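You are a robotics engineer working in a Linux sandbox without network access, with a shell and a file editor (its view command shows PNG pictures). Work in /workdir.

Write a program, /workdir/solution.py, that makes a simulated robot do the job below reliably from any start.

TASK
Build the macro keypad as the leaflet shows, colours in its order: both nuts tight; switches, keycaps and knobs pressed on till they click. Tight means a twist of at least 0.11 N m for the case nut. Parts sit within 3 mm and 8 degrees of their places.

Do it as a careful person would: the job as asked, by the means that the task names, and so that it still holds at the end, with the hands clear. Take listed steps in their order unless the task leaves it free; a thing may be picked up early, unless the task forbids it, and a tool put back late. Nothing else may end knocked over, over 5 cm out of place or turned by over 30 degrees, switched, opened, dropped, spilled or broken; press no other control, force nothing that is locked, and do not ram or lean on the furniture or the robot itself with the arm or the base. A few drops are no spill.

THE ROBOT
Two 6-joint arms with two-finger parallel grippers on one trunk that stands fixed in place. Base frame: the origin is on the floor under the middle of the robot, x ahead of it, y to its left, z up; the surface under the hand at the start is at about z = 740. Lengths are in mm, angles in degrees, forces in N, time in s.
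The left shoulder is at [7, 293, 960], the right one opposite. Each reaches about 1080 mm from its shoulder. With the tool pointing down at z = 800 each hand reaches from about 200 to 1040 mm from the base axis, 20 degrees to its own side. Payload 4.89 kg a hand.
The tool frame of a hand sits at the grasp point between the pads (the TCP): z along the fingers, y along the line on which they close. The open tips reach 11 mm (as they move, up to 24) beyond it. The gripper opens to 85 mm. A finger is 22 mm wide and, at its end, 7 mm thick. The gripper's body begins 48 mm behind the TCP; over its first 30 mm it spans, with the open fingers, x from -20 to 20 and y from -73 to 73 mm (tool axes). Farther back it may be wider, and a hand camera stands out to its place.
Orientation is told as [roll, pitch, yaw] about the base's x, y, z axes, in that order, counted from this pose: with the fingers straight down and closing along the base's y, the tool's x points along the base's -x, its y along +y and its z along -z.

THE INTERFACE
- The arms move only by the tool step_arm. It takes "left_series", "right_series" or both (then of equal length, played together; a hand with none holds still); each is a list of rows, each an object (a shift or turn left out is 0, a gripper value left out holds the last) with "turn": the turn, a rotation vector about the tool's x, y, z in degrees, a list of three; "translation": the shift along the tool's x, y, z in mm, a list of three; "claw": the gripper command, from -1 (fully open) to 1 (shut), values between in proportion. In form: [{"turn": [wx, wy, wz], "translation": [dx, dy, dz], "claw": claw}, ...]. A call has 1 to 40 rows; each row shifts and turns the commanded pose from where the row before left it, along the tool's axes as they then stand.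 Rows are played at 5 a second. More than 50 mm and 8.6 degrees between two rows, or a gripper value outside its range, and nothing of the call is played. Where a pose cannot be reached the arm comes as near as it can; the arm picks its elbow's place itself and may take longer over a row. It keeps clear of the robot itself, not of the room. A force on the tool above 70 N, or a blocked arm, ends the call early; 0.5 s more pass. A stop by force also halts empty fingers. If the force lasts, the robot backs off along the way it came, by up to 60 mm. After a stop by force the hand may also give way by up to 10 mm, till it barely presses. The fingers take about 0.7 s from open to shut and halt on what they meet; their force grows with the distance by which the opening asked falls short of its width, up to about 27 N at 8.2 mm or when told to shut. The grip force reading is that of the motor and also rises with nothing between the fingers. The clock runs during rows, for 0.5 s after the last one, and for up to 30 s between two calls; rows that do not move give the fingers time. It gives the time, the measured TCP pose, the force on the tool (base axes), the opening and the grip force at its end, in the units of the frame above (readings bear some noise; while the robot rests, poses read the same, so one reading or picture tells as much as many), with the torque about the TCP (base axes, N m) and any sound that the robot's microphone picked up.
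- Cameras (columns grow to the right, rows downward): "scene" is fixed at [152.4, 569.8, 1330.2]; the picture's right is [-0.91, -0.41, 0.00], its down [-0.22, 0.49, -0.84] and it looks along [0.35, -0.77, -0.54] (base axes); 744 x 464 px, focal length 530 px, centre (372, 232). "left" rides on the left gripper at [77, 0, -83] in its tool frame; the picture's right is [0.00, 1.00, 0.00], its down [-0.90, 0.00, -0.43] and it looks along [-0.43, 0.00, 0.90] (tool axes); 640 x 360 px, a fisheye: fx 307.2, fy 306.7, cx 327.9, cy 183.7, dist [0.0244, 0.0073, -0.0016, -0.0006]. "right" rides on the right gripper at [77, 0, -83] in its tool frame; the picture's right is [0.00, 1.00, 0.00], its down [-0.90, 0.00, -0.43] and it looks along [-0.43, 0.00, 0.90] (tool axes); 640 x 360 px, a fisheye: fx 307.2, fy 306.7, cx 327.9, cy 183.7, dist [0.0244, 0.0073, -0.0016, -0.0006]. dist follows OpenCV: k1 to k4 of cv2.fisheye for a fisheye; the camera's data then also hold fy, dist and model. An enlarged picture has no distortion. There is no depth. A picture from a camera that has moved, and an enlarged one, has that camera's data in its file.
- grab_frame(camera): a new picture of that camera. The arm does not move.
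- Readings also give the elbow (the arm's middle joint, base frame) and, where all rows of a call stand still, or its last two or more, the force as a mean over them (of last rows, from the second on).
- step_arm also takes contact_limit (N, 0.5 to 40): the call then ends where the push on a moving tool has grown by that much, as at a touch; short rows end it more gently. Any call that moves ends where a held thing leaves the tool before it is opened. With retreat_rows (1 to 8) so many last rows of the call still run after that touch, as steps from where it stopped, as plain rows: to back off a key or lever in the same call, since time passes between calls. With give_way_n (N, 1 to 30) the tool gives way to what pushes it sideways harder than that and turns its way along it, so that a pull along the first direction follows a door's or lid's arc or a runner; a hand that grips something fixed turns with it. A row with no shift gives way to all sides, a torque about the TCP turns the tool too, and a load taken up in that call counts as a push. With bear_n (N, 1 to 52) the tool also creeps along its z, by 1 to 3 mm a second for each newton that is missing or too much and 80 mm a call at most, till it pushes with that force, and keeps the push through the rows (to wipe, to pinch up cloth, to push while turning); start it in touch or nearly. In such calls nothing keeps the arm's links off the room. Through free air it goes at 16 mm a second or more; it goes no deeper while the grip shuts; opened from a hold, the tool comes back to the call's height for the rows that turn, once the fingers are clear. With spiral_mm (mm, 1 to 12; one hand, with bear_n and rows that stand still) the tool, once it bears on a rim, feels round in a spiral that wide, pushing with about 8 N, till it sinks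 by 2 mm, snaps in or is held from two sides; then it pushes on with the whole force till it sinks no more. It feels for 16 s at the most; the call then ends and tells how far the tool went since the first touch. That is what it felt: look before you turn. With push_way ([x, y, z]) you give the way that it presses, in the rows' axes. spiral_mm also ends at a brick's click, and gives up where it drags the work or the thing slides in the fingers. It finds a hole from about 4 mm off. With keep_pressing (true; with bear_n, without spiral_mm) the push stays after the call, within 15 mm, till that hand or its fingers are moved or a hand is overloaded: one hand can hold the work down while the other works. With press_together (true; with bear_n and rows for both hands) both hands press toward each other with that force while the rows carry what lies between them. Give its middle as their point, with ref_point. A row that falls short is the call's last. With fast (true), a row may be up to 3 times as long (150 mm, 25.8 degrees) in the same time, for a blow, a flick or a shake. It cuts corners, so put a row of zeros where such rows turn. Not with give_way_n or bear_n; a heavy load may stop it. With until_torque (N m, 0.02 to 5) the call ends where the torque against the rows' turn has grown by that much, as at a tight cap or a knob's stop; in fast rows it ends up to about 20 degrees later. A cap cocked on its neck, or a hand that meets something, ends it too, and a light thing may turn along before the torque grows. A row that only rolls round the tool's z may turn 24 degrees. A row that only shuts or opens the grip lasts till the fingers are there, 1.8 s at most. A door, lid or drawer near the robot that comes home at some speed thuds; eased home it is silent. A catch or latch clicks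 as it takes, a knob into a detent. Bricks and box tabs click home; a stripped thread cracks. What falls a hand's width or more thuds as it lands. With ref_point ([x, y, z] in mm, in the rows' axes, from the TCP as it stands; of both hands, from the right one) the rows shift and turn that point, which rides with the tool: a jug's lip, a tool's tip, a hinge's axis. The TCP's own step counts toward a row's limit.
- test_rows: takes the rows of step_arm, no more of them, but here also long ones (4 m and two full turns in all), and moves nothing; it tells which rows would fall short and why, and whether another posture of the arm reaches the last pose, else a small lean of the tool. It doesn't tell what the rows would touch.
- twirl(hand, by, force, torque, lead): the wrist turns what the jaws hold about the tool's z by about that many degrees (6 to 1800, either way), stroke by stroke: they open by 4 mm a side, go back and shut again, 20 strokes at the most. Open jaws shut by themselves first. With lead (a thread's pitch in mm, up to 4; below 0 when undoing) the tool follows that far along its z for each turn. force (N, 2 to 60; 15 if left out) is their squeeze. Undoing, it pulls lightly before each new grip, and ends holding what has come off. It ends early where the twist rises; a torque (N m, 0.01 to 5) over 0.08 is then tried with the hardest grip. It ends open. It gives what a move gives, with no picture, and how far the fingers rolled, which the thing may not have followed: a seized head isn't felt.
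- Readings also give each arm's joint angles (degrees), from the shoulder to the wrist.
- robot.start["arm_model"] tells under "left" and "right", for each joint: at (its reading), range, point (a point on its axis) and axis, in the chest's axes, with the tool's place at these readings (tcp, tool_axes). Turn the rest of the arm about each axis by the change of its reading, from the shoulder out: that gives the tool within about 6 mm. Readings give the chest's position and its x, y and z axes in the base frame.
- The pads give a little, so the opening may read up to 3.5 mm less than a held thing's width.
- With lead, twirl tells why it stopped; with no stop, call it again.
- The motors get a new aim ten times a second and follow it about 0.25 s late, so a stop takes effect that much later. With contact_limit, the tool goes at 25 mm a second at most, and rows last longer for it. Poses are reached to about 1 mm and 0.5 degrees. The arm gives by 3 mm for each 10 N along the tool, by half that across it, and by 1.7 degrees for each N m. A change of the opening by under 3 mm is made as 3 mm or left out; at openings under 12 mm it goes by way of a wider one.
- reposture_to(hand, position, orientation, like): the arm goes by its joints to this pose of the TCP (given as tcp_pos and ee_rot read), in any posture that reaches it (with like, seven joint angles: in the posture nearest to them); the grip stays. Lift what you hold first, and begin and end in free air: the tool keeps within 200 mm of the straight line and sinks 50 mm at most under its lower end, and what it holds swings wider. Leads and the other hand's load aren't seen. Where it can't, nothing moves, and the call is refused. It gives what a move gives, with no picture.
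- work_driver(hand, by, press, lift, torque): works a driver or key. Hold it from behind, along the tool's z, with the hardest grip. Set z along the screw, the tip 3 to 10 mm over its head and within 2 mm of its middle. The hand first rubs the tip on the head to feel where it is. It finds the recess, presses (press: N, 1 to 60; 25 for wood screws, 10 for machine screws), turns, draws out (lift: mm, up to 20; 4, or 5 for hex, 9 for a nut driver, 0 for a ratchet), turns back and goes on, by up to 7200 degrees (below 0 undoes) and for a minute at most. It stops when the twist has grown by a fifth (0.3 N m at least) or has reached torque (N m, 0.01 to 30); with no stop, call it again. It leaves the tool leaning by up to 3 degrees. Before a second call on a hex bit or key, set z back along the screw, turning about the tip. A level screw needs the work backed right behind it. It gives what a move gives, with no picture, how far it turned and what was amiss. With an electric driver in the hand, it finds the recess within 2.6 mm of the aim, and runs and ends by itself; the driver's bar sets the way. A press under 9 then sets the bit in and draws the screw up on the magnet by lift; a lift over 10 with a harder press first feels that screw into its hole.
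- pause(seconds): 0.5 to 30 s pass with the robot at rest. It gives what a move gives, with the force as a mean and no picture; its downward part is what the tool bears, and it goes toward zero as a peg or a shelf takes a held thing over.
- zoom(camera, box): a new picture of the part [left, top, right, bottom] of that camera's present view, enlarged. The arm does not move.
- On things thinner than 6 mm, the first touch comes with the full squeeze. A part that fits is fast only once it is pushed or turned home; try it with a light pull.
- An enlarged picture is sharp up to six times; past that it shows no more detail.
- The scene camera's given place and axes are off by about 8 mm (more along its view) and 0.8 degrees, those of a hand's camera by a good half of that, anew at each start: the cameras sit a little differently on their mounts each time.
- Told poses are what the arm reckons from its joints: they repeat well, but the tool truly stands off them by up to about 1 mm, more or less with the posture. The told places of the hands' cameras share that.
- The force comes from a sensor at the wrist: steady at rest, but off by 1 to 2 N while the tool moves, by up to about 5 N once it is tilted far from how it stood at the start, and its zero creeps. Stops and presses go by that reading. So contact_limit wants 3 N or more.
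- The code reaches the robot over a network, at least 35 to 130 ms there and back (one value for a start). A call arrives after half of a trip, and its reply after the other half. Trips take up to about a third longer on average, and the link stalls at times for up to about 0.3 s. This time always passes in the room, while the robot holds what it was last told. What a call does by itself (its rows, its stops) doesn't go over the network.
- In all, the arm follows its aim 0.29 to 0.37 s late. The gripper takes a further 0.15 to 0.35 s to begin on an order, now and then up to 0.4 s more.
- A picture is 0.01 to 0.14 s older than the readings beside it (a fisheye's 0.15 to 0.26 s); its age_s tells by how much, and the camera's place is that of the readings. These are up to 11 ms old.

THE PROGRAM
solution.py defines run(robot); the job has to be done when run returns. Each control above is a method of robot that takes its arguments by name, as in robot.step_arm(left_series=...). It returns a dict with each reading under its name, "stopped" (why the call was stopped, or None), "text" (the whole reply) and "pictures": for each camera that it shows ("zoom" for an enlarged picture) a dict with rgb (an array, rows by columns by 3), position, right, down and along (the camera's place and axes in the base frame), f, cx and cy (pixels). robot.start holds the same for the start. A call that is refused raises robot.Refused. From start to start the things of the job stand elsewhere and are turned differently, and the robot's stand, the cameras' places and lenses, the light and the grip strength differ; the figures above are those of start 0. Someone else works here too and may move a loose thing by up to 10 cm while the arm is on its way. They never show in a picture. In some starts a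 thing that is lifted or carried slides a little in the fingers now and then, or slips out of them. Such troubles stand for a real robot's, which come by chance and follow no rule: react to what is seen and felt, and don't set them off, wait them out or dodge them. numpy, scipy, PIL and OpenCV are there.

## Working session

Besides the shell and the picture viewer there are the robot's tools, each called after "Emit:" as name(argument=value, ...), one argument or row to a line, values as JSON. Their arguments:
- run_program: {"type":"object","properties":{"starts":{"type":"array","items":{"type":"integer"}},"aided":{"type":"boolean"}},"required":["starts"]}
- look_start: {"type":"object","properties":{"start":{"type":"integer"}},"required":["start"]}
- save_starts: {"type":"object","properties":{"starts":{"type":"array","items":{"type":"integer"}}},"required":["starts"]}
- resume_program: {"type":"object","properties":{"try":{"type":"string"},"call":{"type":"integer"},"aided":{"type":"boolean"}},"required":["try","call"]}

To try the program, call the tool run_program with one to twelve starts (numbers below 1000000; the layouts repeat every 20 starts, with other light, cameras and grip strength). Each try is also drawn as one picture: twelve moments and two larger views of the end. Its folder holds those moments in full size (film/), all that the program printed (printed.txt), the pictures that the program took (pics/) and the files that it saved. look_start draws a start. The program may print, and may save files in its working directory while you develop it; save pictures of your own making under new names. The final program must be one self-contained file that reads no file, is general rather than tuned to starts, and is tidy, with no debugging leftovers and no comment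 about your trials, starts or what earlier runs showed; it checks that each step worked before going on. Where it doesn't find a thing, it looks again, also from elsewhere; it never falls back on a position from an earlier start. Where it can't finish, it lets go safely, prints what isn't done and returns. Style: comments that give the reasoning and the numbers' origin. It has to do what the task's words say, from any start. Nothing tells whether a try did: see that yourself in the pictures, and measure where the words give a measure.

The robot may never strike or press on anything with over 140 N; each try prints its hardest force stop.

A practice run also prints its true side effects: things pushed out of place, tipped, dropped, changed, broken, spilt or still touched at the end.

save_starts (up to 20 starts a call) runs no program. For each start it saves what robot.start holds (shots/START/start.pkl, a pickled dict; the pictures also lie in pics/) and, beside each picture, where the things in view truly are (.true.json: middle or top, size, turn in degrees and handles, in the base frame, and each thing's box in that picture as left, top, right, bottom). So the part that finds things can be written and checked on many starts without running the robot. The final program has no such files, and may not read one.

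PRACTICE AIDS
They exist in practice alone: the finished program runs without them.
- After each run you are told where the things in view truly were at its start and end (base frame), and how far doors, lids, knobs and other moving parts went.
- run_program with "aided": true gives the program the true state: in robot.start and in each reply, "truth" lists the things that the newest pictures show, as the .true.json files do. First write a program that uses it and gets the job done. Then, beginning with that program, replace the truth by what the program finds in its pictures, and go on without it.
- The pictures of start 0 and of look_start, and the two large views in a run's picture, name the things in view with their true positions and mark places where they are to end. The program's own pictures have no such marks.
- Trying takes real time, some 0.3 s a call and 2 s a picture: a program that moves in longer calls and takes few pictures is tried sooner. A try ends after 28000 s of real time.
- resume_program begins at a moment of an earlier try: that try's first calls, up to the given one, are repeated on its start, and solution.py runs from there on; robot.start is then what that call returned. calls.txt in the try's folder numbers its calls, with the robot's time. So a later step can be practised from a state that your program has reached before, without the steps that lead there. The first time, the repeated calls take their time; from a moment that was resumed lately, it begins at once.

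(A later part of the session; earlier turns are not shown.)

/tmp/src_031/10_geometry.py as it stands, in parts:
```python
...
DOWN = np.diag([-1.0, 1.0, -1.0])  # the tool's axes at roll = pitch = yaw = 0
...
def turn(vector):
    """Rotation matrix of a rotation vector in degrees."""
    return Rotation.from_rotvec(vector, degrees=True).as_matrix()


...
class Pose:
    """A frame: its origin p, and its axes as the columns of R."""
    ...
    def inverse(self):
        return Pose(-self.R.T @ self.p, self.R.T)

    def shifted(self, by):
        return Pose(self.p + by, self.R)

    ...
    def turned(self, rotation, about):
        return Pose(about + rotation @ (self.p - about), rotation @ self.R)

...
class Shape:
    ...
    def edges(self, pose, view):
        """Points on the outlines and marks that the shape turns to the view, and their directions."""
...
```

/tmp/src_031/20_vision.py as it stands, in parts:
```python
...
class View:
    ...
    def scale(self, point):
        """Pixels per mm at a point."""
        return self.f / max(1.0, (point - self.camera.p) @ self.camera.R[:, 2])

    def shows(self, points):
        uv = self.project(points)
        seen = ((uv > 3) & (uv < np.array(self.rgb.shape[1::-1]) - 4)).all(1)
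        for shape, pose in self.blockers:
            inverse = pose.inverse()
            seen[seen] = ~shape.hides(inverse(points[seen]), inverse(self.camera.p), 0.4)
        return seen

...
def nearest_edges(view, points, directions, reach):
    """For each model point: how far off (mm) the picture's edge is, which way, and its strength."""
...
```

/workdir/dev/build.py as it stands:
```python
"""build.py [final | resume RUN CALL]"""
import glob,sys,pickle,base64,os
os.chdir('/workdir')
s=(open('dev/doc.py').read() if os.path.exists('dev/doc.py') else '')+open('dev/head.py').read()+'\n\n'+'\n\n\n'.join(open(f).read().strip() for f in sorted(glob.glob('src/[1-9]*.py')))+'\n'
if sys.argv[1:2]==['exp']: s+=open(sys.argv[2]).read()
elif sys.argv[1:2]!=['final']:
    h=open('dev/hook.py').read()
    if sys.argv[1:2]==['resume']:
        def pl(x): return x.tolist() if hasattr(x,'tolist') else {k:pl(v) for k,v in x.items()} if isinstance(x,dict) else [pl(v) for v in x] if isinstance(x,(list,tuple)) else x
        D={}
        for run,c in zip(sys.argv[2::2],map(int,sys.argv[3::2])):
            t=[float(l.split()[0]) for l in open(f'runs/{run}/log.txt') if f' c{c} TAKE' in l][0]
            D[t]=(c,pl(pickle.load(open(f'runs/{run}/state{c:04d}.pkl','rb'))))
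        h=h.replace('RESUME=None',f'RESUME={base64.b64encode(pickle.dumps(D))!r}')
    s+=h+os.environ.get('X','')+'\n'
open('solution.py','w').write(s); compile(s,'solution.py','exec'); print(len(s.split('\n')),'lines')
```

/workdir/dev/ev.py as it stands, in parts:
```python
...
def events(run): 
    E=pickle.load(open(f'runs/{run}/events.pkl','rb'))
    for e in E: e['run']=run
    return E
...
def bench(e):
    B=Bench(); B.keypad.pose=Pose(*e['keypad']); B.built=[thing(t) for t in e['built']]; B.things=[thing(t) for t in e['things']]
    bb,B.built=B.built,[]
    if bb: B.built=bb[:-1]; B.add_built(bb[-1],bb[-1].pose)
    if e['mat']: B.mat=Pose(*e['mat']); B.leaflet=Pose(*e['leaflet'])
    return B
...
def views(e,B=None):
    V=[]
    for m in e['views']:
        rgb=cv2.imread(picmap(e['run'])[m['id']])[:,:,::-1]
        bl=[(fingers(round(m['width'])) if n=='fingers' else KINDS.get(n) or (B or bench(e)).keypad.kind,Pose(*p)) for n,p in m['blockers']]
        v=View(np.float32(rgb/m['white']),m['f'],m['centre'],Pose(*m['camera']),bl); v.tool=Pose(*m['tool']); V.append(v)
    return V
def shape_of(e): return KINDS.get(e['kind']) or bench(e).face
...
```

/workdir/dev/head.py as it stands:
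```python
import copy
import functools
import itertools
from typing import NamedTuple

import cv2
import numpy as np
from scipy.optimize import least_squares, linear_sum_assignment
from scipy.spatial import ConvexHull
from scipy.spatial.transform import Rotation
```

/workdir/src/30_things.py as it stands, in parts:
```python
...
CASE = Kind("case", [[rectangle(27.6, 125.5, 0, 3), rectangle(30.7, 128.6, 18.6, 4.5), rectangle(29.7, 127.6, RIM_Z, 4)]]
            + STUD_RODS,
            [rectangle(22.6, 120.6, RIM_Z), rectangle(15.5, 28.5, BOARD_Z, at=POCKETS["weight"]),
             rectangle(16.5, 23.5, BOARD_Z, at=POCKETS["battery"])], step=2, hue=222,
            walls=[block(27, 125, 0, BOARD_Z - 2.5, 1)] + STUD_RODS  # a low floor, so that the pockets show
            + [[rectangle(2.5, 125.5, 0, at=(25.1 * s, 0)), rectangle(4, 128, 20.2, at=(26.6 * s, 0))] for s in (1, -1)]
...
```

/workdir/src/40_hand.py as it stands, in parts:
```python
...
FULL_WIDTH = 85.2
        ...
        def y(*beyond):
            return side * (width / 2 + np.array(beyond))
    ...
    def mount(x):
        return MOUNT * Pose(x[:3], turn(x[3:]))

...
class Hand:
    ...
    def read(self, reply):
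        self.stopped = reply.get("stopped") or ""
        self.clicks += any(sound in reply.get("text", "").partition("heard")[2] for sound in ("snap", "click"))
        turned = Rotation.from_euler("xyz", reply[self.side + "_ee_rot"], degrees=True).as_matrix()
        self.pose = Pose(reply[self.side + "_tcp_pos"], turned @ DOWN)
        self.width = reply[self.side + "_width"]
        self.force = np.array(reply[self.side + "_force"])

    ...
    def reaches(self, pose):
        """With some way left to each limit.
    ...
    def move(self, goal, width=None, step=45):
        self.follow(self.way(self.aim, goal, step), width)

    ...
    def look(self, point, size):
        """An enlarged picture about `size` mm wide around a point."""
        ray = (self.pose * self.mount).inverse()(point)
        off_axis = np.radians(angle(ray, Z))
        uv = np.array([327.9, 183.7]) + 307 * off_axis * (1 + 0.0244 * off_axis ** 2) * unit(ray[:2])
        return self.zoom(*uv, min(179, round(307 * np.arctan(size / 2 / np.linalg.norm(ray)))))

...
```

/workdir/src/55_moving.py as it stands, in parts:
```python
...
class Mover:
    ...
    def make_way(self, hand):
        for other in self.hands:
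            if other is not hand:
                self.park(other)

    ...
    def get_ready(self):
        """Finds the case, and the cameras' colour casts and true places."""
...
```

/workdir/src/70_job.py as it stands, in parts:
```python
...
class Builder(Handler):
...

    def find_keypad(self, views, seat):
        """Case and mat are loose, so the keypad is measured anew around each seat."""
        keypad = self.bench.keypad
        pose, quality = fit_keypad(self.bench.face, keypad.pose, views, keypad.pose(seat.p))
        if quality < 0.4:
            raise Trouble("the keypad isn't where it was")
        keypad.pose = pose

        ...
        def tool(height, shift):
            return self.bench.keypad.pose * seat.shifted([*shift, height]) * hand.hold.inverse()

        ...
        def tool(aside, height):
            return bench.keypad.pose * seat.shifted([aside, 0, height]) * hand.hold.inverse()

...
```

```bash
cd /workdir; f=runs/038_start21/log.txt; n=$(grep -n "TAKE plate" $f | head -1 | cut -d: -f1); sed -n "$n,\$p" $f | sed 's/  */ /g' | cut -c1-175 | grep -v "feel left 0\.\|feel left -0" | head -90; grep -h SHORT runs/038*/log.txt | head
```

```text
 260 c148 TAKE plate
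 266 c154 fit plate [729.4 4.1 748.2] y0.2 t0.0 q0.54 d [ 0.03 -0.1 -0. ]
 266 c154 pick plate left [729.4 4.1 772.3] y-89.8 t0.0 w 44 gap 4 risk 3.3
 278 c157 feel left 3.6 F [-0.1 -0.1 0.8] off [-0.34 -0.85] stop
 278 c157 TROUBLE the fingers touched something on their way to the plate
 302 c181 fit plate [699.4 72.7 748.2] y-1.0 t0.0 q0.37 d [2.16 0.56 0. ]
 302 c181 fit plate [599.4 26.3 770.2] y0.0 t180.0 q0.00 d [0. 0. 8.]
 302 c181 fit plate [729.4 4.1 748.2] y0.2 t0.0 q0.00 d [0. 0. 0.]
 302 c181 survey [560.9 3.4 748.2] y0.4 t0.0 {'pla': 1, 'kno': 2, 'nut': 2, 'yel': 1, 'red': 1, 'swi': 6, 'ora': 1, 'whi': 1, 'blu': 1, 'gre': 1}
 302 c181 TAKE plate
 337 c187 fit plate [696.7 73.6 746.3] y-1.1 t3.2 q0.60 d [-2.72 0.87 -1.94]
 371 c191 fit nut [647. -14.5 748.2] y-6.1 t0.0 s1.60 d [-3.14 0.53 0. ] 0.9s
 371 c191 pick nut right [647. -14.5 776.1] y23.9 t0.0 w 17.8 gap 4 risk 2.6
 408 c195 picked w 17.3
 408 c195 set down nut [629.9 -56.6 748.7] y-0.0 t0.0 tool [629.8 -56.6 776.1] y30.0 t0.0
 422 c206 fit plate [696.8 72.8 748.2] y-1.1 t0.0 q0.64 d [ 0.09 -0.75 1.94]
 422 c206 pick plate right [697.3 102.8 772.3] y88.9 t0.0 w 44 gap 4 risk 3.3
 437 c210 picked w 44.0
 439 c213 keypad q0.74 d [-2.28 1.6 ] [558.6 5. 748.2] y0.3 t0.0
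 439 c215 check_hold plate q0.75 d [0.71 0.27 0. ] rot [-0.43 -0.44 0.32]
 439 c215 check_hold plate q0.75 d [0.6 0.26 0.16] rot [-0.4 -0.48 0.32]
 445 c219 feel left 13.8 F [-1.1 -0.1 0.3] off [-0.27 0.05] stop at [-0.12 -0.16 33.22] r 91
 450 c223 feel left 13.9 F [-0.8 -0.5 0.3] off [0.62 0.43] stop at [ 1.28 0.74 33.31] r 91
 456 c227 feel left 14.2 F [-1.2 0.1 -1.7] off [-0.41 0.48] stop at [ 0.81 0.45 33.72] r 91
 460 c231 feel left 13.7 F [-1. 0.1 0.9] off [ 0.1 -0.02] stop at [-0.59 0.96 33.22] r 91
 465 c235 feel left 13.4 F [-0.7 -0.2 -1.4] off [-1.17 0.07] stop at [-1.04 -1.05 32.81] r 91
 471 c239 feel left 4.0 F [-0.8 -0.2 0.2] off [-0.65 0.5 ] stop at [ 0.15 -1.48 23.58] r 91
 479 c244 feel left 4.1 F [-0.7 -0.1 -1.6] off [-0.45 -0.19] stop at [ 0.19 -1.28 23.68] r 91
 484 c248 feel left 7.5 F [-1.3 -0.7 -2.2] off [-1.28 0.05] stop at [ 1.97 -1.29 27.08] r 91
 489 c252 feel left 13.6 F [-0.8 -0.1 0.8] off [0.22 0.11] stop at [ 0.77 1.85 33.12] r 90
 494 c256 feel left 13.7 F [-0.7 -0.1 0.3] off [0.07 0.43] stop at [-0.36 1.75 33.11] r 91
 499 c260 feel left 13.6 F [-1. -0.1 -1.4] off [-0.66 -0.1 ] stop at [-2.15 -0.55 33.01] r 90
 504 c264 feel left 13.8 F [-0.8 -0.2 0.5] off [-0.59 0.56] stop at [-0.26 -2.08 33.38] r 91
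 510 c268 feel left 4.0 F [-0.7 0.5 -1.7] off [ 0.06 -0.06] stop at [ 0.76 -1.42 23.36] r 91
 512 c269 TROUBLE the plate doesn't go in
 513 c270 set down plate [419.2 32. 741.3] y-0.3 t0.6 tool [419.5 62.8 765.3] y90.0 t0.0
 548 c298 fit plate [ 767.6 -182.6 764. ] y-179.4 t95.3 q0.30 d [17.54 8.12 15.8 ]
 548 c298 fit plate [618.4 -6.6 762.2] y8.0 t0.0 q0.00 d [0. 0. 0.]
 548 c298 fit plate [418.9 32.3 740.2] y0.3 t0.0 q0.47 d [-0.2 0.36 -0. ]
 548 c298 survey [558.4 4.8 748.2] y-0.1 t0.0 {'pla': 1, 'gre': 1, 'nut': 2, 'ora': 1, 'red': 1, 'kno': 2, 'swi': 6, 'yel': 1, 'whi': 1, 'blu': 1}
 548 c298 TAKE plate
 582 c302 fit cap [558.6 46. 753.4] y-0.1 t0.0 s1.21 d [-0.57 0.09 0. ] 6.8s
 582 c302 NUDGE green cap [558.6 46. 753.4] y-0.1 t0.0 None
 582 c302 TROUBLE there is no room to take or to push the green cap
 622 c325 fit plate [475.1 214.7 761.4] y179.9 t92.4 q0.36 d [ -3.36 -17.3 13.23]
 622 c325 fit plate [599.6 4.8 770.2] y0.0 t180.0 q0.00 d [0. 0. 8.]
 622 c325 fit plate [422.3 32.6 740.2] y-0.0 t0.0 q0.37 d [3.37 0.28 0. ]
 622 c325 survey [559.6 4.8 748.2] y0.2 t0.0 {'pla': 1, 'kno': 2, 'nut': 2, 'ora': 1, 'red': 1, 'swi': 6, 'yel': 1, 'whi': 1, 'gre': 1, 'blu': 1}
 622 c325 TAKE plate
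 658 c331 fit plate [419.7 34.4 737. ] y0.1 t1.4 q0.63 d [-2.62 1.78 -3.23]
 658 c331 NUDGE plate [419.7 34.4 737. ] y0.1 t1.4 ('left', [419.6 -96.7 767.2] y-90.0 t0.0, array([ 0., 15., 0.]))
 688 c343 fit plate [419.7 49.9 737. ] y0.1 t1.4 q0.00 d [0. 0. 0.]
 688 c343 TROUBLE the plate isn't where it was
 715 c366 fit plate [ 748.1 -188.1 748.2] y180.0 t0.0 q0.00 d [0. 0. 0.]
 715 c366 fit plate [597.1 26.3 762.2] y0.0 t0.0 q0.00 d [0. 0. 0.]
 715 c366 fit plate [419.6 49.7 740.2] y-0.0 t0.0 q0.47 d [-0.09 -0.18 3.23]
 715 c366 survey [558.6 4.9 748.2] y-0.0 t0.0 {'pla': 1, 'gre': 1, 'nut': 2, 'kno': 2, 'ora': 1, 'red': 1, 'yel': 1, 'swi': 6, 'whi': 1, 'blu': 1}
 715 c366 TAKE plate
 749 c370 fit cap [552.6 10.6 771.9] y-1.1 t22.8 s1.10 d [-2.26 4.54 3.26] 6.5s
 749 c370 TROUBLE the green cap isn't where it was
 777 c393 fit plate [423.2 49.9 740.2] y-0.2 t0.0 q0.45 d [-1.12 0.71 -8. ]
 777 c393 survey [560.1 4.2 748.2] y0.9 t0.0 {'pla': 1, 'kno': 2, 'nut': 2, 'yel': 1, 'ora': 1, 'swi': 6, 'red': 1, 'whi': 1, 'blu': 1, 'gre': 1}
 777 c393 TAKE plate
 812 c399 fit plate [420. 52.1 737.2] y-0.2 t1.4 q0.60 d [-3.13 2.23 -3.03]
 812 c399 NUDGE plate [420. 52.1 737.2] y-0.2 t1.4 ('left', [420. -79. 767.4] y-90.0 t0.0, array([ 0., 15., 0.]))
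 841 c411 fit plate [419.8 67. 737.2] y-0.2 t1.4 q0.00 d [0. 0. 0.]
 841 c411 TROUBLE the plate isn't where it was
 870 c434 fit plate [418.8 150.9 740.2] y-179.9 t0.0 q0.41 d [ 0.11 -0.44 -8. ]
 870 c434 fit plate [597.1 42.8 770.2] y0.0 t180.0 q0.00 d [0. 0. 8.]
 870 c434 fit plate [419. 67. 740.2] y0.2 t0.0 q0.53 d [-0.78 -0.06 3.03]
 870 c434 survey [558.5 4.2 748.2] y0.0 t0.0 {'pla': 1, 'gre': 1, 'nut': 2, 'kno': 2, 'ora': 1, 'red': 1, 'swi': 6, 'yel': 1, 'whi': 1, 'blu': 1}
 870 c434 TAKE plate
 904 c438 fit cap [554.2 49.7 760. ] y3.8 t24.8 s1.19 d [-3.28 2.08 6.06] 5.9s
 904 c438 NUDGE green cap [554.2 49.7 760. ] y3.8 t24.8 ('right', [556. 28.2 793.7] y90.0 t0.0, array([ 0., 15., 0.]))
 958 c448 fit cap [558.5 63.1 768.5] y-176.0 t152.5 s1.20 d [ 0.16 0.1 -2.27] 6.4s
 958 c448 NUDGE green cap [558.5 63.1 768.5] y-176.0 t152.5 ('right', [550.4 43.2 795.4] y75.0 t0.0, array([ 3.88, 14.49, 0. ]))
 988 c456 fit cap [558.4 81. 755.7] y175.0 t16.2 s1.13 d [-1.15 5.36 -1.7 ] 6.1s
 988 c456 NUDGE green cap [558.4 81. 755.7] y175.0 t16.2 ('left', [563.2 65.7 791.7] y-75.0 t0.0, array([-3.88, 14.49, 0. ]))
 1036 c466 fit cap [553.5 90.3 768.5] y0.1 t0.0 s1.01 d [-2.04 -6.88 13.01] 6.2s
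 1036 c466 TROUBLE the green cap isn't where it was
 1064 c489 fit plate [ 755.5 -207.4 762.7] y178.8 t109.4 q0.40 d [ 6.97 19.78 14.5 ]
 1064 c489 fit plate [599.4 25.7 770.2] y0.0 t180.0 q0.00 d [0. 0. 8.]
 1064 c489 fit plate [422.7 67.2 740.2] y-0.1 t0.0 q0.42 d [3.73 0.22 0. ]
 1064 c489 survey [559.4 4.3 748.2] y0.8 t0.0 {'pla': 1, 'nut': 2, 'kno': 2, 'ora': 1, 'red': 1, 'swi': 6, 'yel': 1, 'whi': 1, 'blu': 1, 'gre': 1}
 1064 c489 TAKE plate
 1099 c495 fit plate [419.1 68.8 737.6] y-0.0 t4.0 q0.58 d [-3.57 1.57 -2.61]
 1099 c495 NUDGE plate [419.1 68.8 737.6] y-0.0 t4.0 ('left', [419.4 -62.4 765.8] y-90.0 t0.0, array([ 0., 15., 0.]))
 1129 c507 fit plate [419.3 83.8 737.6] y-0.0 t4.0 q0.00 d [0. 0. 0.]
 1129 c507 TROUBLE the plate isn't where it was
 1159 c530 fit plate [418.9 148.9 748.2] y3.7 t180.0 q0.46 d [ 2.34 -2.51 -0. ]
   684 c214    SHORT right 9 [559. -19. 845.] [559. -19. 835.]
   719 c233    SHORT right 9 [559. -40. 845.] [559. -40. 835.]
   753 c252    SHORT right 9 [559. -59. 844.] [559. -59. 836.]
   789 c272    SHORT right 9 [559. -78. 844.] [558. -78. 835.]
   826 c292    SHORT left 10 [558. -97. 845.] [558. -97. 835.]
   861 c311    SHORT left 10 [ 559. -116.  844.] [ 558. -115.  834.]
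   896 c331    SHORT right 10 [559. -17. 851.] [559. -17. 841.]
   930 c350    SHORT right 9 [559. -40. 851.] [559. -40. 841.]
   992 c382    SHORT right 9 [559. -59. 851.] [559. -59. 842.]
  1026 c401    SHORT right 9 [559. -78. 851.] [559. -78. 842.]
```

```bash
cd /workdir; grep -h calibrate runs/038_start*/log.txt | sed 's/  */ /g'; f=runs/038_start21/log.txt; sed -n 1,50p $f | sed 's/  */ /g' | cut -c1-150 | grep -E "fit|keypad|check|seat_err|pick |survey"; export OMP_NUM_THREADS=1; python dev/ev.py 400 038_21:213,215,331
```

```text
 10 c9 calibrate left 0.94 [-1.86 -3.58 -1.68] [1.12 1.03 0.85]
 16 c14 calibrate right 0.98 [ 3.87 1.61 -4.84] [1.1 1.02 0.88]
 9 c9 calibrate left 0.86 [-3.61 0.09 -2.52] [1.1 1.02 0.88]
 14 c14 calibrate right 0.91 [ 1.96 -8.16 -7.62] [1.09 1.03 0.88]
 10 c9 calibrate left 0.91 [-3.34 -2.54 5.27] [1.12 1.05 0.83]
 14 c14 calibrate right 0.95 [1.56 3.11 0.36] [1.12 1.03 0.85]
 10 c9 calibrate left 0.95 [ 0.29 5.7 -2.4 ] [1.15 1.04 0.81]
 15 c14 calibrate right 0.88 [-1.05 -3.63 -4.57] [1.11 1.04 0.85]
 9 c9 calibrate left 0.9 [-0.84 -2.07 7.58] [1.14 1.04 0.82]
 14 c14 calibrate right 0.93 [ 2.29 0.85 -2.51] [1.06 1.04 0.9 ]
 9 c9 calibrate left 0.9 [4.28 1.2 0.66] [1.15 1.04 0.81]
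 14 c14 calibrate right 0.89 [-1.97 -7.57 -3.71] [1.12 1.02 0.85]
 10 c9 calibrate left 0.95 [ 3.54 -3.1 -0.93] [1.17 1.01 0.81]
 14 c14 calibrate right 0.93 [ 0.57 -0.04 12.62] [1.15 1.01 0.83]
 33 c36 fit board [675.4 210. 758.1] y-174.1 t2.1 q0.47 d [-0.74 -1.45 4.85]
 33 c36 fit plate [731.7 4. 748.2] y0.1 t0.0 q0.38 d [ 2.46 0.44 -0. ]
 33 c36 fit plate [596.4 -39.1 762.2] y0.0 t0.0 q0.00 d [0. 0. 0.]
 33 c36 fit battery [696. 309.8 748.2] y45.4 t0.0 q0.61 d [-0.03 0.02 -0. ]
 33 c36 fit weight [645.4 118.3 748.2] y35.9 t0.0 q0.47 d [-0.03 0.05 -0. ]
 33 c36 survey [557.8 3.8 748.2] y0.2 t0.0 {'boa': 1, 'pla': 1, 'bat': 1, 'wei': 1, 'nut': 2, 'kno': 2, 'red': 1, 'ora': 1, 'yel': 1, 'swi': 6, 'whi':
 79 c46 fit board [675.9 210.7 757.4] y-174.3 t0.4 q0.55 d [ 0.56 0.75 -0.67]
 79 c46 pick board left [671.6 256.6 792.8] y5.7 t0.4 w 6 gap 4 risk 4.3
 126 c78 fit board [418.7 62.6 740.2] y179.7 t0.0 q0.48 d [ 0.06 1.21 -13. ]
 126 c78 fit plate [729.4 4.2 748.2] y0.4 t0.0 q0.36 d [0.15 0.37 0. ]
 126 c78 fit plate [597.9 1.1 770.2] y0.0 t180.0 q0.00 d [0. 0. 8.]
 126 c78 fit plate [729.4 4.2 748.2] y0.4 t0.0 q0.36 d [-2.25 0.18 0. ]
 126 c78 fit battery [696.1 309.6 748.2] y45.3 t0.0 q0.57 d [ 0.02 -0.03 -0. ]
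 126 c78 fit weight [645.1 117.8 748.2] y34.5 t0.0 q0.58 d [-0.37 -0.2 0. ]
 126 c78 survey [557.9 3.9 748.2] y0.1 t0.0 {'boa': 1, 'pla': 1, 'bat': 1, 'wei': 1, 'nut': 2, 'kno': 2, 'ora': 1, 'red': 1, 'yel': 1, 'swi': 6, 'whi'
 160 c82 fit weight [645.8 117. 748.2] y34.7 t0.0 q0.67 d [ 0.67 -0.8 -0. ]
 160 c82 pick weight left [649.9 119.9 771.2] y34.7 t0.0 w 56 gap 4 risk 3.2
 172 c88 keypad q0.76 d [-0.02 -0.47] [557.9 3.5 748.2] y0.1 t0.0
 172 c89 check_hold weight q0.81 d [ 0.03 -0.33 0. ] rot [0.11 2.76 0.28]
 172 c89 check_hold weight q0.83 d [-0.57 -0.07 0.79] rot [0.26 2.17 0.4 ]
 180 c95 keypad q0.65 d [-0.11 0.11] [557.9 3.6 748.2] y0.2 t0.0
 180 c95 seat_error weight q0.88 d [ 0.18 -0.27 -0.49] rot [-0.07 0.25 0.08]
 185 c99 fit battery [696.5 309. 748.2] y45.6 t0.0 q0.67 d [ 0.44 -0.6 -0. ]
 185 c99 pick battery left [696.5 309. 773. ] y45.6 t0.0 w 46 gap 4 risk 3.2
 197 c105 keypad q0.83 d [0.1 0.1] [558.1 3.7 748.2] y0.1 t0.0
 197 c106 check_hold battery q0.80 d [-0.3 -0.03 0. ] rot [ 0.06 -0.17 0.05]
 197 c106 check_hold battery q0.83 d [-0.85 -0.01 0.75] rot [ 0.05 -0.89 0. ]
```

View /tmp/m.png

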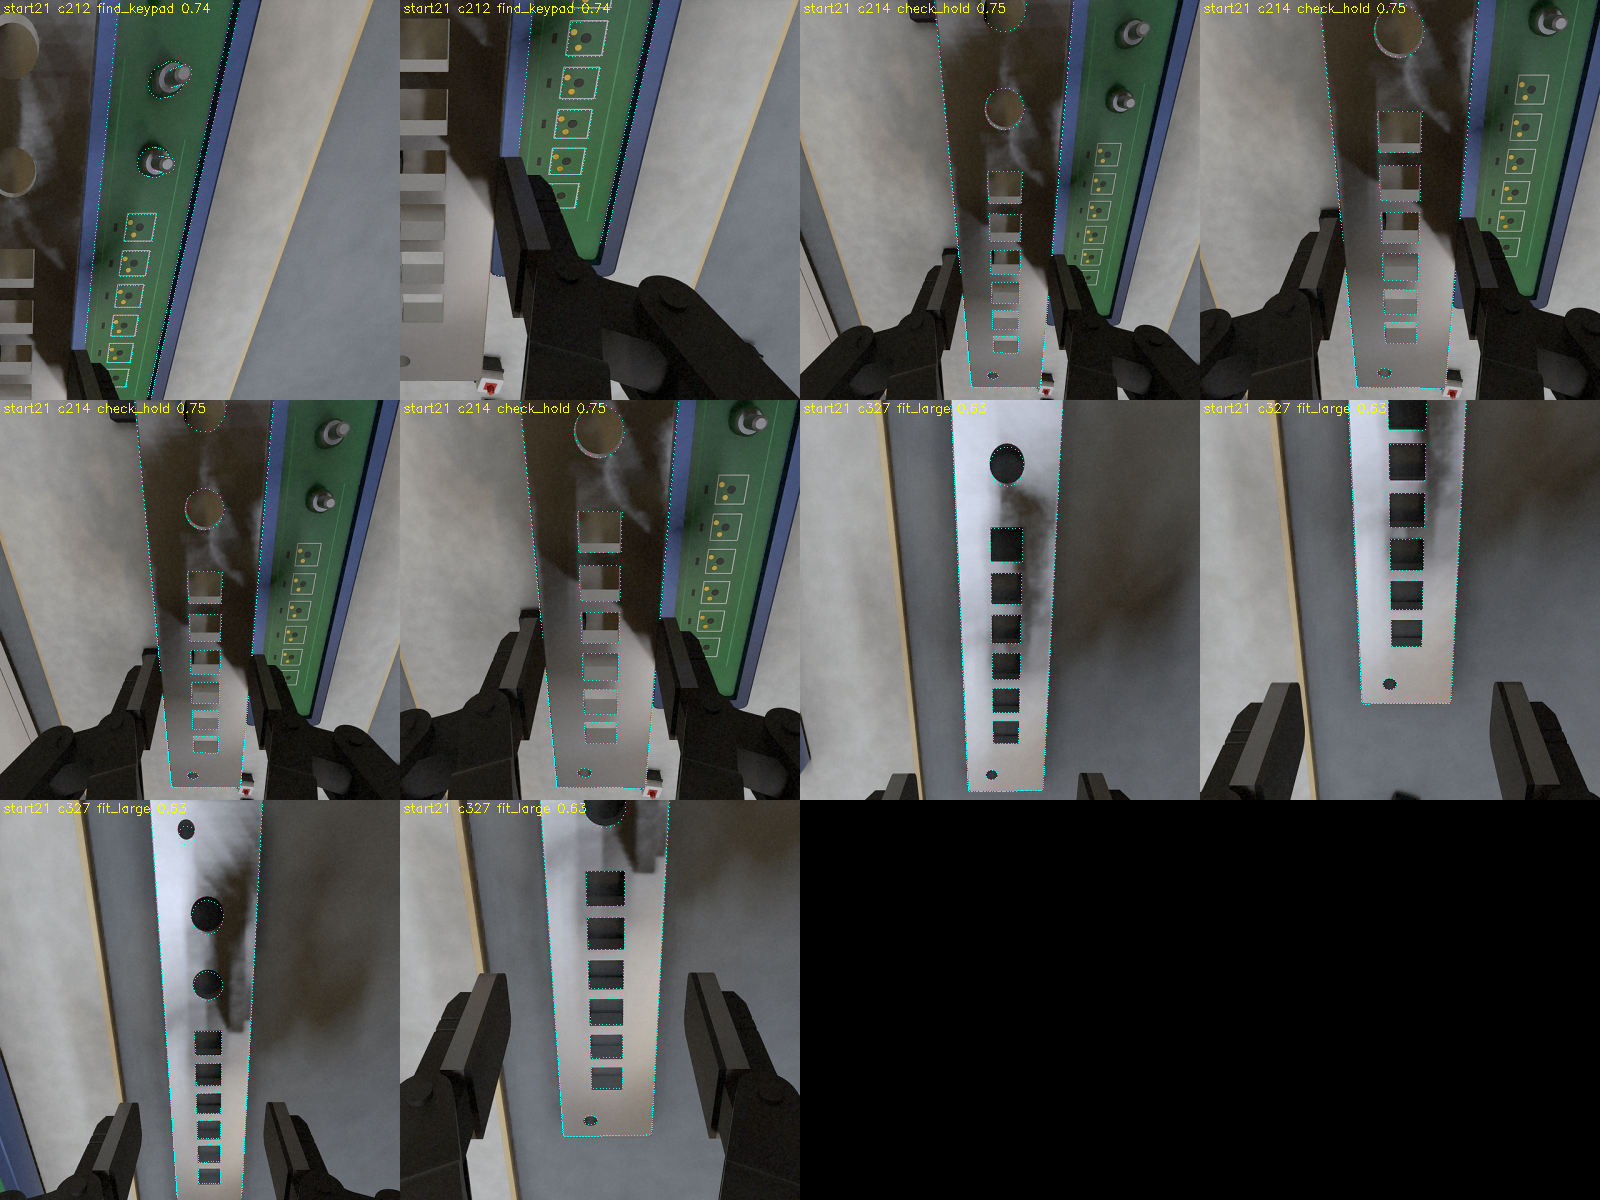

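```bash
cd /workdir; cat src/20_vision.py | sed -n 1,202p
```

```text
# ---------------------------------------------------------------------------------------------
# Vision. A thing is found by laying its known edges over the edges in the pictures: `scan`
# tries all places and turns coarsely, `refine` then fits the pose to a fraction of a pixel.
# ---------------------------------------------------------------------------------------------

def sample(image, uv):
    return cv2.remap(image, uv[..., 0].astype(np.float32), uv[..., 1].astype(np.float32),
                     cv2.INTER_LINEAR, borderMode=cv2.BORDER_REPLICATE)


class View:
    """A pinhole picture with its camera's pose, and the (shape, pose) pairs that block its sight."""

    def __init__(self, rgb, f, centre, camera, blockers=()):
        self.rgb, self.f, self.centre, self.camera = rgb, f, np.array(centre, float), camera
        self.blockers = list(blockers)
        self.tones = {}

    def project(self, points):
        q = (points - self.camera.p) @ self.camera.R
        return self.centre + self.f * q[..., :2] / np.maximum(q[..., 2:], 1)

    def ground(self, uv, z):
        """Where the rays through these pixels reach height z."""
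        rays = np.insert((np.asarray(uv, float) - self.centre) / self.f, 2, 1, axis=-1) @ self.camera.R.T
        return self.camera.p + rays * (z - self.camera.p[2]) / rays[..., 2:]

    def scale(self, point):
        """Pixels per mm at a point."""
        return self.f / max(1.0, (point - self.camera.p) @ self.camera.R[:, 2])

    def shows(self, points):
        uv = self.project(points)
        seen = ((uv > 3) & (uv < np.array(self.rgb.shape[1::-1]) - 4)).all(1)
        for shape, pose in self.blockers:
            inverse = pose.inverse()
            seen[seen] = ~shape.hides(inverse(points[seen]), inverse(self.camera.p), 0.4)
        return seen

    def tone(self, blur):
        """The root of the colours, which evens out the contrast of dark and bright edges."""
        blur = round(max(blur, 1.0) * 2) / 2
        tone = self.tones.pop(blur, None)
        if tone is None:
            tone = cv2.GaussianBlur(np.sqrt(self.rgb.astype(np.float32) + 4), (0, 0), blur)
        if len(self.tones) > 1:  # each takes 5 MB, so only the last two are kept
            del self.tones[next(iter(self.tones))]
        self.tones[blur] = tone
        return tone

    def behind(self, shape, pose):
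        """The same view with one more thing that blocks it."""
        view = copy.copy(self)
        view.blockers = self.blockers + [(shape, pose)]
        return view

    def outline(self, points):
        return cv2.convexHull(np.round(np.clip(self.project(points), -1e4, 1e4)).astype(np.int32))

    def cover(self, shape, pose, grow=0.0):
        """The pixels that a shape covers, grown (or shrunk) by so many mm."""
        mask = np.zeros(self.rgb.shape[:2], np.uint8)
        for solid in shape.solids:
            cv2.fillConvexPoly(mask, self.outline(pose(solid)), 1)
        size = 2 * min(40, round(abs(grow) * self.scale(pose(shape.middle)))) + 1
        return (cv2.dilate if grow > 0 else cv2.erode)(mask, np.ones((size, size), np.uint8)) > 0

    def normals(self, points, directions):
        uv = self.project(points)
        tangent = unit(self.project(points + 0.1 * directions) - uv)
        return uv, np.c_[tangent[:, 1], -tangent[:, 0]]


class Overhead(View):
    """Views redrawn as one picture with x to the right and y up, px pixels per mm at height z.

    A single view keeps its camera's place, so that upright sides still show as they did.
    `grain` holds each pixel's edge as strength * (cos, sin) of twice its direction.
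    """

    def __init__(self, views, middle, half, z, px):
        width, height = np.round(2 * px * np.broadcast_to(half, 2)).astype(int)
        eye = views[0].camera.p if len(views) == 1 else np.r_[middle[:2], 2e4]
        centre = np.array([width, height]) / 2 + px * (eye[:2] - middle[:2]) * [1, -1]
        super().__init__(None, px * (eye[2] - z), centre, Pose(eye, np.diag([1, -1, -1])))
        self.z, self.px = z, px
        points = self.ground(np.stack(np.meshgrid(np.arange(width), np.arange(height)), -1), z)
        total, weights = np.zeros((height, width, 5), np.float32), np.zeros((height, width), np.float32)
        for view in views:
            clear = np.pad(np.ones(np.array(view.rgb.shape[:2]) - 8, np.uint8), 4)
            for shape, pose in view.blockers:
                clear[view.cover(shape, pose, 1.5)] = 0
            uv = view.project(points)
            clear = sample(clear, uv)
            left, top, columns, rows = cv2.boundingRect(clear)
            if min(columns, rows) < 2:
                continue
            part = np.s_[top:top + rows, left:left + columns]
            tone = sample(view.tone(0.6 * view.scale(np.r_[middle[:2], z]) / px), uv[part])
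            dy, dx = np.gradient(tone, axis=(0, 1))
            grain = np.stack([(dx * dx - dy * dy).sum(2), (2 * dx * dy).sum(2)], -1)
            grain /= np.linalg.norm(grain, axis=2, keepdims=True) + 0.03  # well above the noise
            weight = clear[part] * unit(view.camera.p - points[part])[..., 2] ** 30  # the steepest look wins
            total[part] += weight[..., None] * np.concatenate([tone ** 2 - 4, grain], -1)
            weights[part] += weight
        total /= weights[..., None] + 1e-30
        self.rgb, self.grain, self.clear = total[..., :3], total[..., 3:], weights > 0

    def match(self, shape, pose, reach, paint=None):
        """How well the shape fits at each shift up to `reach` mm (one figure, or x and y).

        `paint` is a picture of how well each pixel's colour suits the shape, from 0 to 1.
        """
        uv, normal = self.normals(*shape.edges(pose, self))
        corner = np.floor(uv.min(0)).astype(int) - 4
        size = np.ceil(uv.max(0)).astype(int) + 5 - corner
        column, row = (np.round(uv).astype(int) - corner).T
        layers = self.grain if paint is None else np.dstack([self.grain, np.float32(paint)])
        pattern = np.zeros((size[1], size[0], layers.shape[2]), np.float32)
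        np.add.at(pattern, (row, column, 0), (normal[:, 0] ** 2 - normal[:, 1] ** 2) / len(uv))
        np.add.at(pattern, (row, column, 1), 2 * normal[:, 0] * normal[:, 1] / len(uv))
        if paint is not None:  # the colour should be inside the outline, and a true hue not around it
            inside = cv2.fillConvexPoly(np.zeros(pattern.shape[:2]), cv2.convexHull(np.c_[column, row]), 1)
            around = cv2.dilate(inside, np.ones((7, 7))) - inside
            pattern[..., 2] = inside / inside.sum() - around / around.sum() * (shape.hue is not None)
        margin = np.round(np.broadcast_to(reach, 2) * self.px).astype(int)
        window = cv2.warpAffine(layers, np.c_[np.eye(2), margin - corner], tuple(int(n) for n in size + 2 * margin))
        return cv2.matchTemplate(window, pattern, cv2.TM_CCORR)


def scan(shape, poses, tops, reach, paint=None):
    """Slides each of the poses over overhead pictures; gives (score, pose), the best first."""
    results = []
    for pose in poses:
        scores = np.mean([top.match(shape, pose, reach, paint) for top in tops], axis=0)
        _, score, _, where = cv2.minMaxLoc(scores)
        shift = (where - np.array(scores.shape[::-1]) // 2) * [1, -1] / tops[0].px
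        results.append((score, pose.shifted(np.r_[shift, 0])))
    return sorted(results, key=lambda result: -result[0])


def peak_of(curves, index):
    """A parabola through each curve at its index: the top's offset, the height, and if it is a top."""
    a, b, c = (curves[np.arange(len(index)), index + k] for k in (-1, 0, 1))
    return np.clip((a - c) / (2 * (a - 2 * b + c) - 1e-9), -0.5, 0.5), b, (b >= a) & (b >= c)


def nearest_edges(view, points, directions, reach):
    """For each model point: how far off (mm) the picture's edge is, which way, and its strength."""
    uv, normal = view.normals(points, directions)
    px = view.scale(points.mean(0))
    span = max(2.0, reach * px)
    step = max(0.5, span / 12)
    k = np.arange(-span - step, span + 1.5 * step, step)
    profile = sample(view.tone(max(0.1 * px, span / 8)), uv[:, None] + normal[:, None] * k[:, None])
    slope = np.linalg.norm(profile[:, 2:] - profile[:, :-2], axis=2) / (2 * step)
    peak = (slope[:, 1:-1] >= slope[:, :-2]) & (slope[:, 1:-1] > slope[:, 2:])
    merit = peak * np.sqrt(slope[:, 1:-1]) * np.exp(-(k[2:-2] / span) ** 2)
    best = np.argmax(merit, 1) + 1
    offset, height, _ = peak_of(slope, best)
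    return (k[best + 1] + step * offset) / px, normal, height * px * (merit.max(1) > 0)


# How far a first guess may be off: x, y, z (mm) and turns about them (degrees).
FLAT = (10, 10, 0, 0, 0, 20)
FREE = (10, 10, 10, 20, 20, 20)


def refine(shape, pose, views, freedom=FLAT, reaches=(2, 1.2, 0.7, 0.5), axes=np.eye(3)):
    """Fits a pose to the views. Gives it with the share of the shape's edges that were met."""
    prior = np.diag(1 / (np.r_[freedom[:3], np.radians(freedom[3:])] + 1e-5) ** 2)
    moved, quality = np.zeros(6), 0.0
    for reach in reaches:
        middle, rows = pose(shape.middle), []
        for view in views:
            points, directions = shape.edges(pose, view)
            seen = view.shows(points)
            if seen.sum() < 8:
                continue
            points = points[seen]
            offset, normal, strength = nearest_edges(view, points, directions[seen], reach)
            q = (points - view.camera.p) @ view.camera.R
            pull = np.c_[normal, -(normal * q[:, :2]).sum(1) / q[:, 2]] @ view.camera.R.T
            pull *= view.f / q[:, 2:] / view.scale(points.mean(0))
            slack = np.full(len(points), max(0.25, 0.8 / view.scale(points.mean(0))))
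            rows.append(np.c_[pull @ axes, np.cross(points - middle, pull) @ axes,
                              offset, strength / (strength + 0.5), slack])
        if not rows:
            return pose, 0.0
        rows = np.vstack(rows)
        J, offset, trust, slack = rows[:, :6], rows[:, 6], rows[:, 7], rows[:, 8]
        step = np.zeros(6)
        for _ in range(5):
            # Neighbouring points err alike, so together they count as no more than 20.
            weight = trust / (1 + ((offset - J @ step) / (reach / 3)) ** 2) / slack ** 2 * min(1, 20 / len(rows))
            step = np.linalg.solve(J.T @ (weight[:, None] * J) + prior, J.T @ (weight * offset) - prior @ moved)
        moved += step
        pose = pose.turned(turn(np.degrees(axes @ step[3:])), middle).shifted(axes @ step[:3])
        quality = float(np.mean(trust * np.exp(-0.5 * ((offset - J @ step) / slack) ** 2)))
    return pose, quality
```

```bash
cd /workdir; python - <<'E'
import glob,re,collections
import numpy as np
for f in sorted(glob.glob('runs/03[058]_start*/log.txt')):
    L=open(f).read().split('\n'); cur=None; out=collections.OrderedDict(); 
    for l in L:
        if 'TAKE' in l: cur=l.split()[-1]; 
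        m=re.search(r'feel left.*at \[(.*?)\] (\w) (-?\d+)',l)
        if m and cur in('weight','battery','board','plate','nut','switch','cap','knob'): out.setdefault(cur,[0,0])[0]+=1
        if 'picked' in l: out.setdefault(cur,[0,0])[1]+=1
    K=[(i,np.array(re.search(r'\] \[(.*?)\] y(\S+)',l)[1].split(),float)[:2],float(re.search(r' y(\S+)',l)[1])) for i,l in enumerate(L) if 'keypad q' in l]
    ip=[i for i,l in enumerate(L) if 'check_hold plate' in l]
    if not ip: continue
    j=max(k for k,x in enumerate(K) if x[0]<ip[0])
    print(f[5:16],'plate view - before',(K[j][1]-K[j-1][1]).round(1),round(K[j][2]-K[j-1][2],1),'extra feels',{k[:3]:v[0]-2*v[1] for k,v in out.items() if v[0]>2*v[1]})
E
```

```text
030_start23 plate view - before [-0.4 -0.1] -0.2 extra feels {}
030_start24 plate view - before [-0.5 -0.4] 0.0 extra feels {'kno': 2}
030_start26 plate view - before [ 0.6 -0.1] 0.2 extra feels {}
030_start28 plate view - before [0.4 0.5] 0.0 extra feels {}
030_start29 plate view - before [0.4 0. ] -0.0 extra feels {}
030_start30 plate view - before [0.5 1.1] -0.1 extra feels {}
030_start31 plate view - before [-0.7  0.6] 0.0 extra feels {'boa': 12, 'swi': 33}
035_start36 plate view - before [-0.4  1.1] 0.1 extra feels {'bat': 6, 'swi': 6, 'kno': 4}
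035_start54 plate view - before [-0.5  0. ] -0.2 extra feels {}
035_start55 plate view - before [ 0.1 -0.1] -0.1 extra feels {}
035_start57 plate view - before [0.1 0.5] 0.0 extra feels {}
035_start59 plate view - before [-0.6 -0.7] 0.4 extra feels {}
035_start63 plate view - before [-0.3 -0.2] -0.1 extra feels {'bat': 8}
035_start71 plate view - before [0.1 0.5] 0.0 extra feels {'kno': 2}
038_start20 plate view - before [ 0.1 -0.2] 0.0 extra feels {}
038_start21 plate view - before [-0.1  1.4] 0.1 extra feels {'bat': 8, 'pla': 26}
038_start22 plate view - before [0.4 0.4] 0.0 extra feels {'wei': 8}
038_start25 plate view - before [ 0.6 -0.1] 0.1 extra feels {'cap': 26}
038_start27 plate view - before [-0.2  0.1] -0.1 extra feels {}
038_start32 plate view - before [-0.9  0.6] 0.3 extra feels {}
038_start74 plate view - before [-0.3  0.4] -0.2 extra feels {'boa': 2}
```

```bash
cd /workdir; export OMP_NUM_THREADS=1 OPENBLAS_NUM_THREADS=1; cat > /tmp/ba.py <<'E'
import sys; RUNS=sys.argv[1:]; sys.argv=['x']
exec(open('dev/ev.py').read())
def edge_rows(shape,pose,view,reach):
    points, directions = shape.edges(pose, view)
    seen = view.shows(points)
    if seen.sum()<8: return None
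    points = points[seen]
    offset, normal, strength = nearest_edges(view, points, directions[seen], reach)
    q = (points - view.camera.p) @ view.camera.R
    pull = np.c_[normal, -(normal * q[:, :2]).sum(1) / q[:, 2]] @ view.camera.R.T
    pull *= view.f / q[:, 2:] / view.scale(points.mean(0))
    return points,pull,offset,strength/(strength+.5),np.full(len(points), max(0.25, 0.8 / view.scale(points.mean(0))))
PIV=np.array([0,0,10.])
def ba(items,pose,free=(1,1,1,0,0,0),fz=0):
    """items: (shape, view). unknown x,y,z,yaw, w(3), t(3)"""
    corr=Pose(); tot=np.zeros(10)
    sig=np.r_[10,10,fz+1e-4,np.radians(10),np.radians(np.array(free[:3])+1e-5),np.array(free[3:])+1e-4]
    prior=np.diag(1/sig**2)
    for v in items: v[1].m0=getattr(v[1],'m0',v[1].tool.inverse()*v[1].camera)
    for reach in (2,1.5,1,.7,.5,.5):
        rows=[]
        for sh,v in items:
            v.camera=v.tool*corr*v.m0
            r=edge_rows(sh,pose,v,reach)
            if r is None: continue
            P,pull,off,tr,sl=r
            rows.append(np.c_[pull,np.cross(P-pose.p,pull)[:,2],-np.cross(P-v.tool(PIV),pull)@v.tool.R,-pull@v.tool.R,off,tr,sl,np.full(len(P),20/len(P))])
        rows=np.vstack(rows); J,off,tr,sl,n=rows[:,:10],*rows[:,10:].T
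        st=np.zeros(10)
        for _ in range(5):
            w=tr/(1+((off-J@st)/(reach/3))**2)/sl**2*n
            H=J.T@(w[:,None]*J)+prior
            st=np.linalg.solve(H,J.T@(w*off)-prior@tot)
        tot+=st
        pose=pose.turned(turn(Z*np.degrees(st[3])),pose.p).shifted(st[:3])
        corr=corr.turned(turn(np.degrees(st[4:7])),PIV).shifted(st[7:])
        q=np.mean(tr*np.exp(-.5*((off-J@st)/sl)**2))
    return pose,np.r_[np.degrees(tot[4:7]),tot[7:]],q,np.sqrt(np.diag(np.linalg.inv(H)))
np.set_printoptions(precision=2,suppress=True,linewidth=200)
if RUNS:
  for r in RUNS:
    run=r.replace('_','_start'); E=[e for e in events(run) if e['tag']=='find_keypad' and e['quality']>.4 and len(e['built'])<=3]
    for side in('left','right'):
        EE=[e for e in E if e['views'][0]['side']==side][:5]
        if not EE: continue
        items=[(shape_of(e),v) for e in EE for v in views(e)]
        yaws=sorted({round((v.tool*Pose(R=DOWN)).yaw) for _,v in items})
        p0=Pose(*EE[0]['result'])
        a=ba(items,p0,(0,0,0,0,0,0)); b=ba(items,p0)
        print(r,side[0],len(items),yaws,f'q {a[2]:.2f}->{b[2]:.2f}','w',b[1][:3],'sd',np.degrees(b[3][4:7]),'pose',a[0].p[:2],b[0].p[:2],round(b[0].yaw,2),flush=True)
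E
python /tmp/ba.py 038_21 038_20 038_25 038_32 030_31 030_30 035_36
```

```text
038_21 l 6 [0, 180] q 0.56->0.68 w [-0.02 -0.26 -0.08] sd [0.05 0.04 0.06] pose [558.     3.56] [558.27   3.55] 0.23
038_21 r 2 [90] q 0.74->0.82 w [-0.38  0.64 -0.  ] sd [0.18 0.27 0.99] pose [558.6   5. ] [557.74   4.5 ] -0.05
038_20 l 6 [-180, 0, 180] q 0.73->0.74 w [ 0.07 -0.01  0.09] sd [0.05 0.04 0.05] pose [557.96 -96.7 ] [557.97 -96.71] 0.02
038_25 l 6 [-180, 0, 180] q 0.55->0.69 w [-0.01 -0.38 -0.03] sd [0.05 0.03 0.05] pose [608.03  53.47] [608.27  53.41] 0.06
038_32 l 4 [-180, -2, 0, 180] q 0.64->0.70 w [-0.   -0.08 -0.11] sd [0.1  0.12 0.16] pose [708.03 -47.12] [708.02 -47.15] 0.05
038_32 r 4 [0, 90] q 0.49->0.64 w [0.25 0.54 0.15] sd [0.08 0.09 0.3 ] pose [706.69 -45.83] [707.15 -46.42] -0.09
030_31 l 6 [0] q 0.67->0.68 w [ 0.01 -0.19 -0.04] sd [0.12 0.16 0.06] pose [708.2    3.04] [708.39   2.98] -0.03
030_31 r 4 [0, 90] q 0.49->0.64 w [-0.02  0.39 -0.36] sd [0.07 0.07 0.66] pose [707.37   0.67] [707.18  -0.28] 0.08
030_30 l 6 [0] q 0.65->0.65 w [0.17 0.1  0.07] sd [0.11 0.17 0.06] pose [657.55   3.41] [657.44   3.24] -0.04
035_36 l 4 [-180, 0, 180] q 0.53->0.57 w [-0.03  0.36 -0.2 ] sd [0.13 0.14 0.2 ] pose [ 708.42 -147.05] [ 708.55 -146.96] 0.26
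035_36 r 4 [0, 90] q 0.63->0.67 w [0.19 0.28 0.38] sd [0.1  0.11 0.32] pose [ 708.2  -145.12] [ 708.47 -145.12] -0.54
```

```bash
cd /workdir; cat > /tmp/cal.py <<'E'
import pickle
def run(robot):
    b=Builder(robot); b.get_ready(); D=[]
    case=b.bench.keypad.pose
    for hand in b.hands:
        b.make_way(hand)
        for h,back in ((180,45),(102,55),(72,0)):
            poses=[Pose(case.p+Z*h,turn(Z*yaw)@DOWN)*Pose((-back,0,0)) for yaw in (0,90,180,270)]
            poses=sorted([p for p in poses if hand.reaches(p)],key=hand.roll,reverse=h==102)
            for k,p in enumerate(poses):
                (b.go_high if h==180 else lambda hand,p,w:hand.move(p,w))(hand,p,FULL_WIDTH)
                for y in (-65,65):
                    v=hand.look(case(CASE.middle+Y*y),170)
                    D.append(dict(side=hand.side,h=h,yaw=round((p*Pose(R=DOWN)).yaw)%360,jpg=cv2.imencode('.png',np.uint8(np.clip(v.rgb,0,255)))[1],f=v.f,centre=v.centre,tool=(hand.pose.p,hand.pose.R),mount=(hand.mount.p,hand.mount.R),width=hand.width))
    pickle.dump((D,(case.p,case.R)),open('cal.pkl','wb'))
E
python dev/build.py exp /tmp/cal.py
```

```text
2073 lines
```

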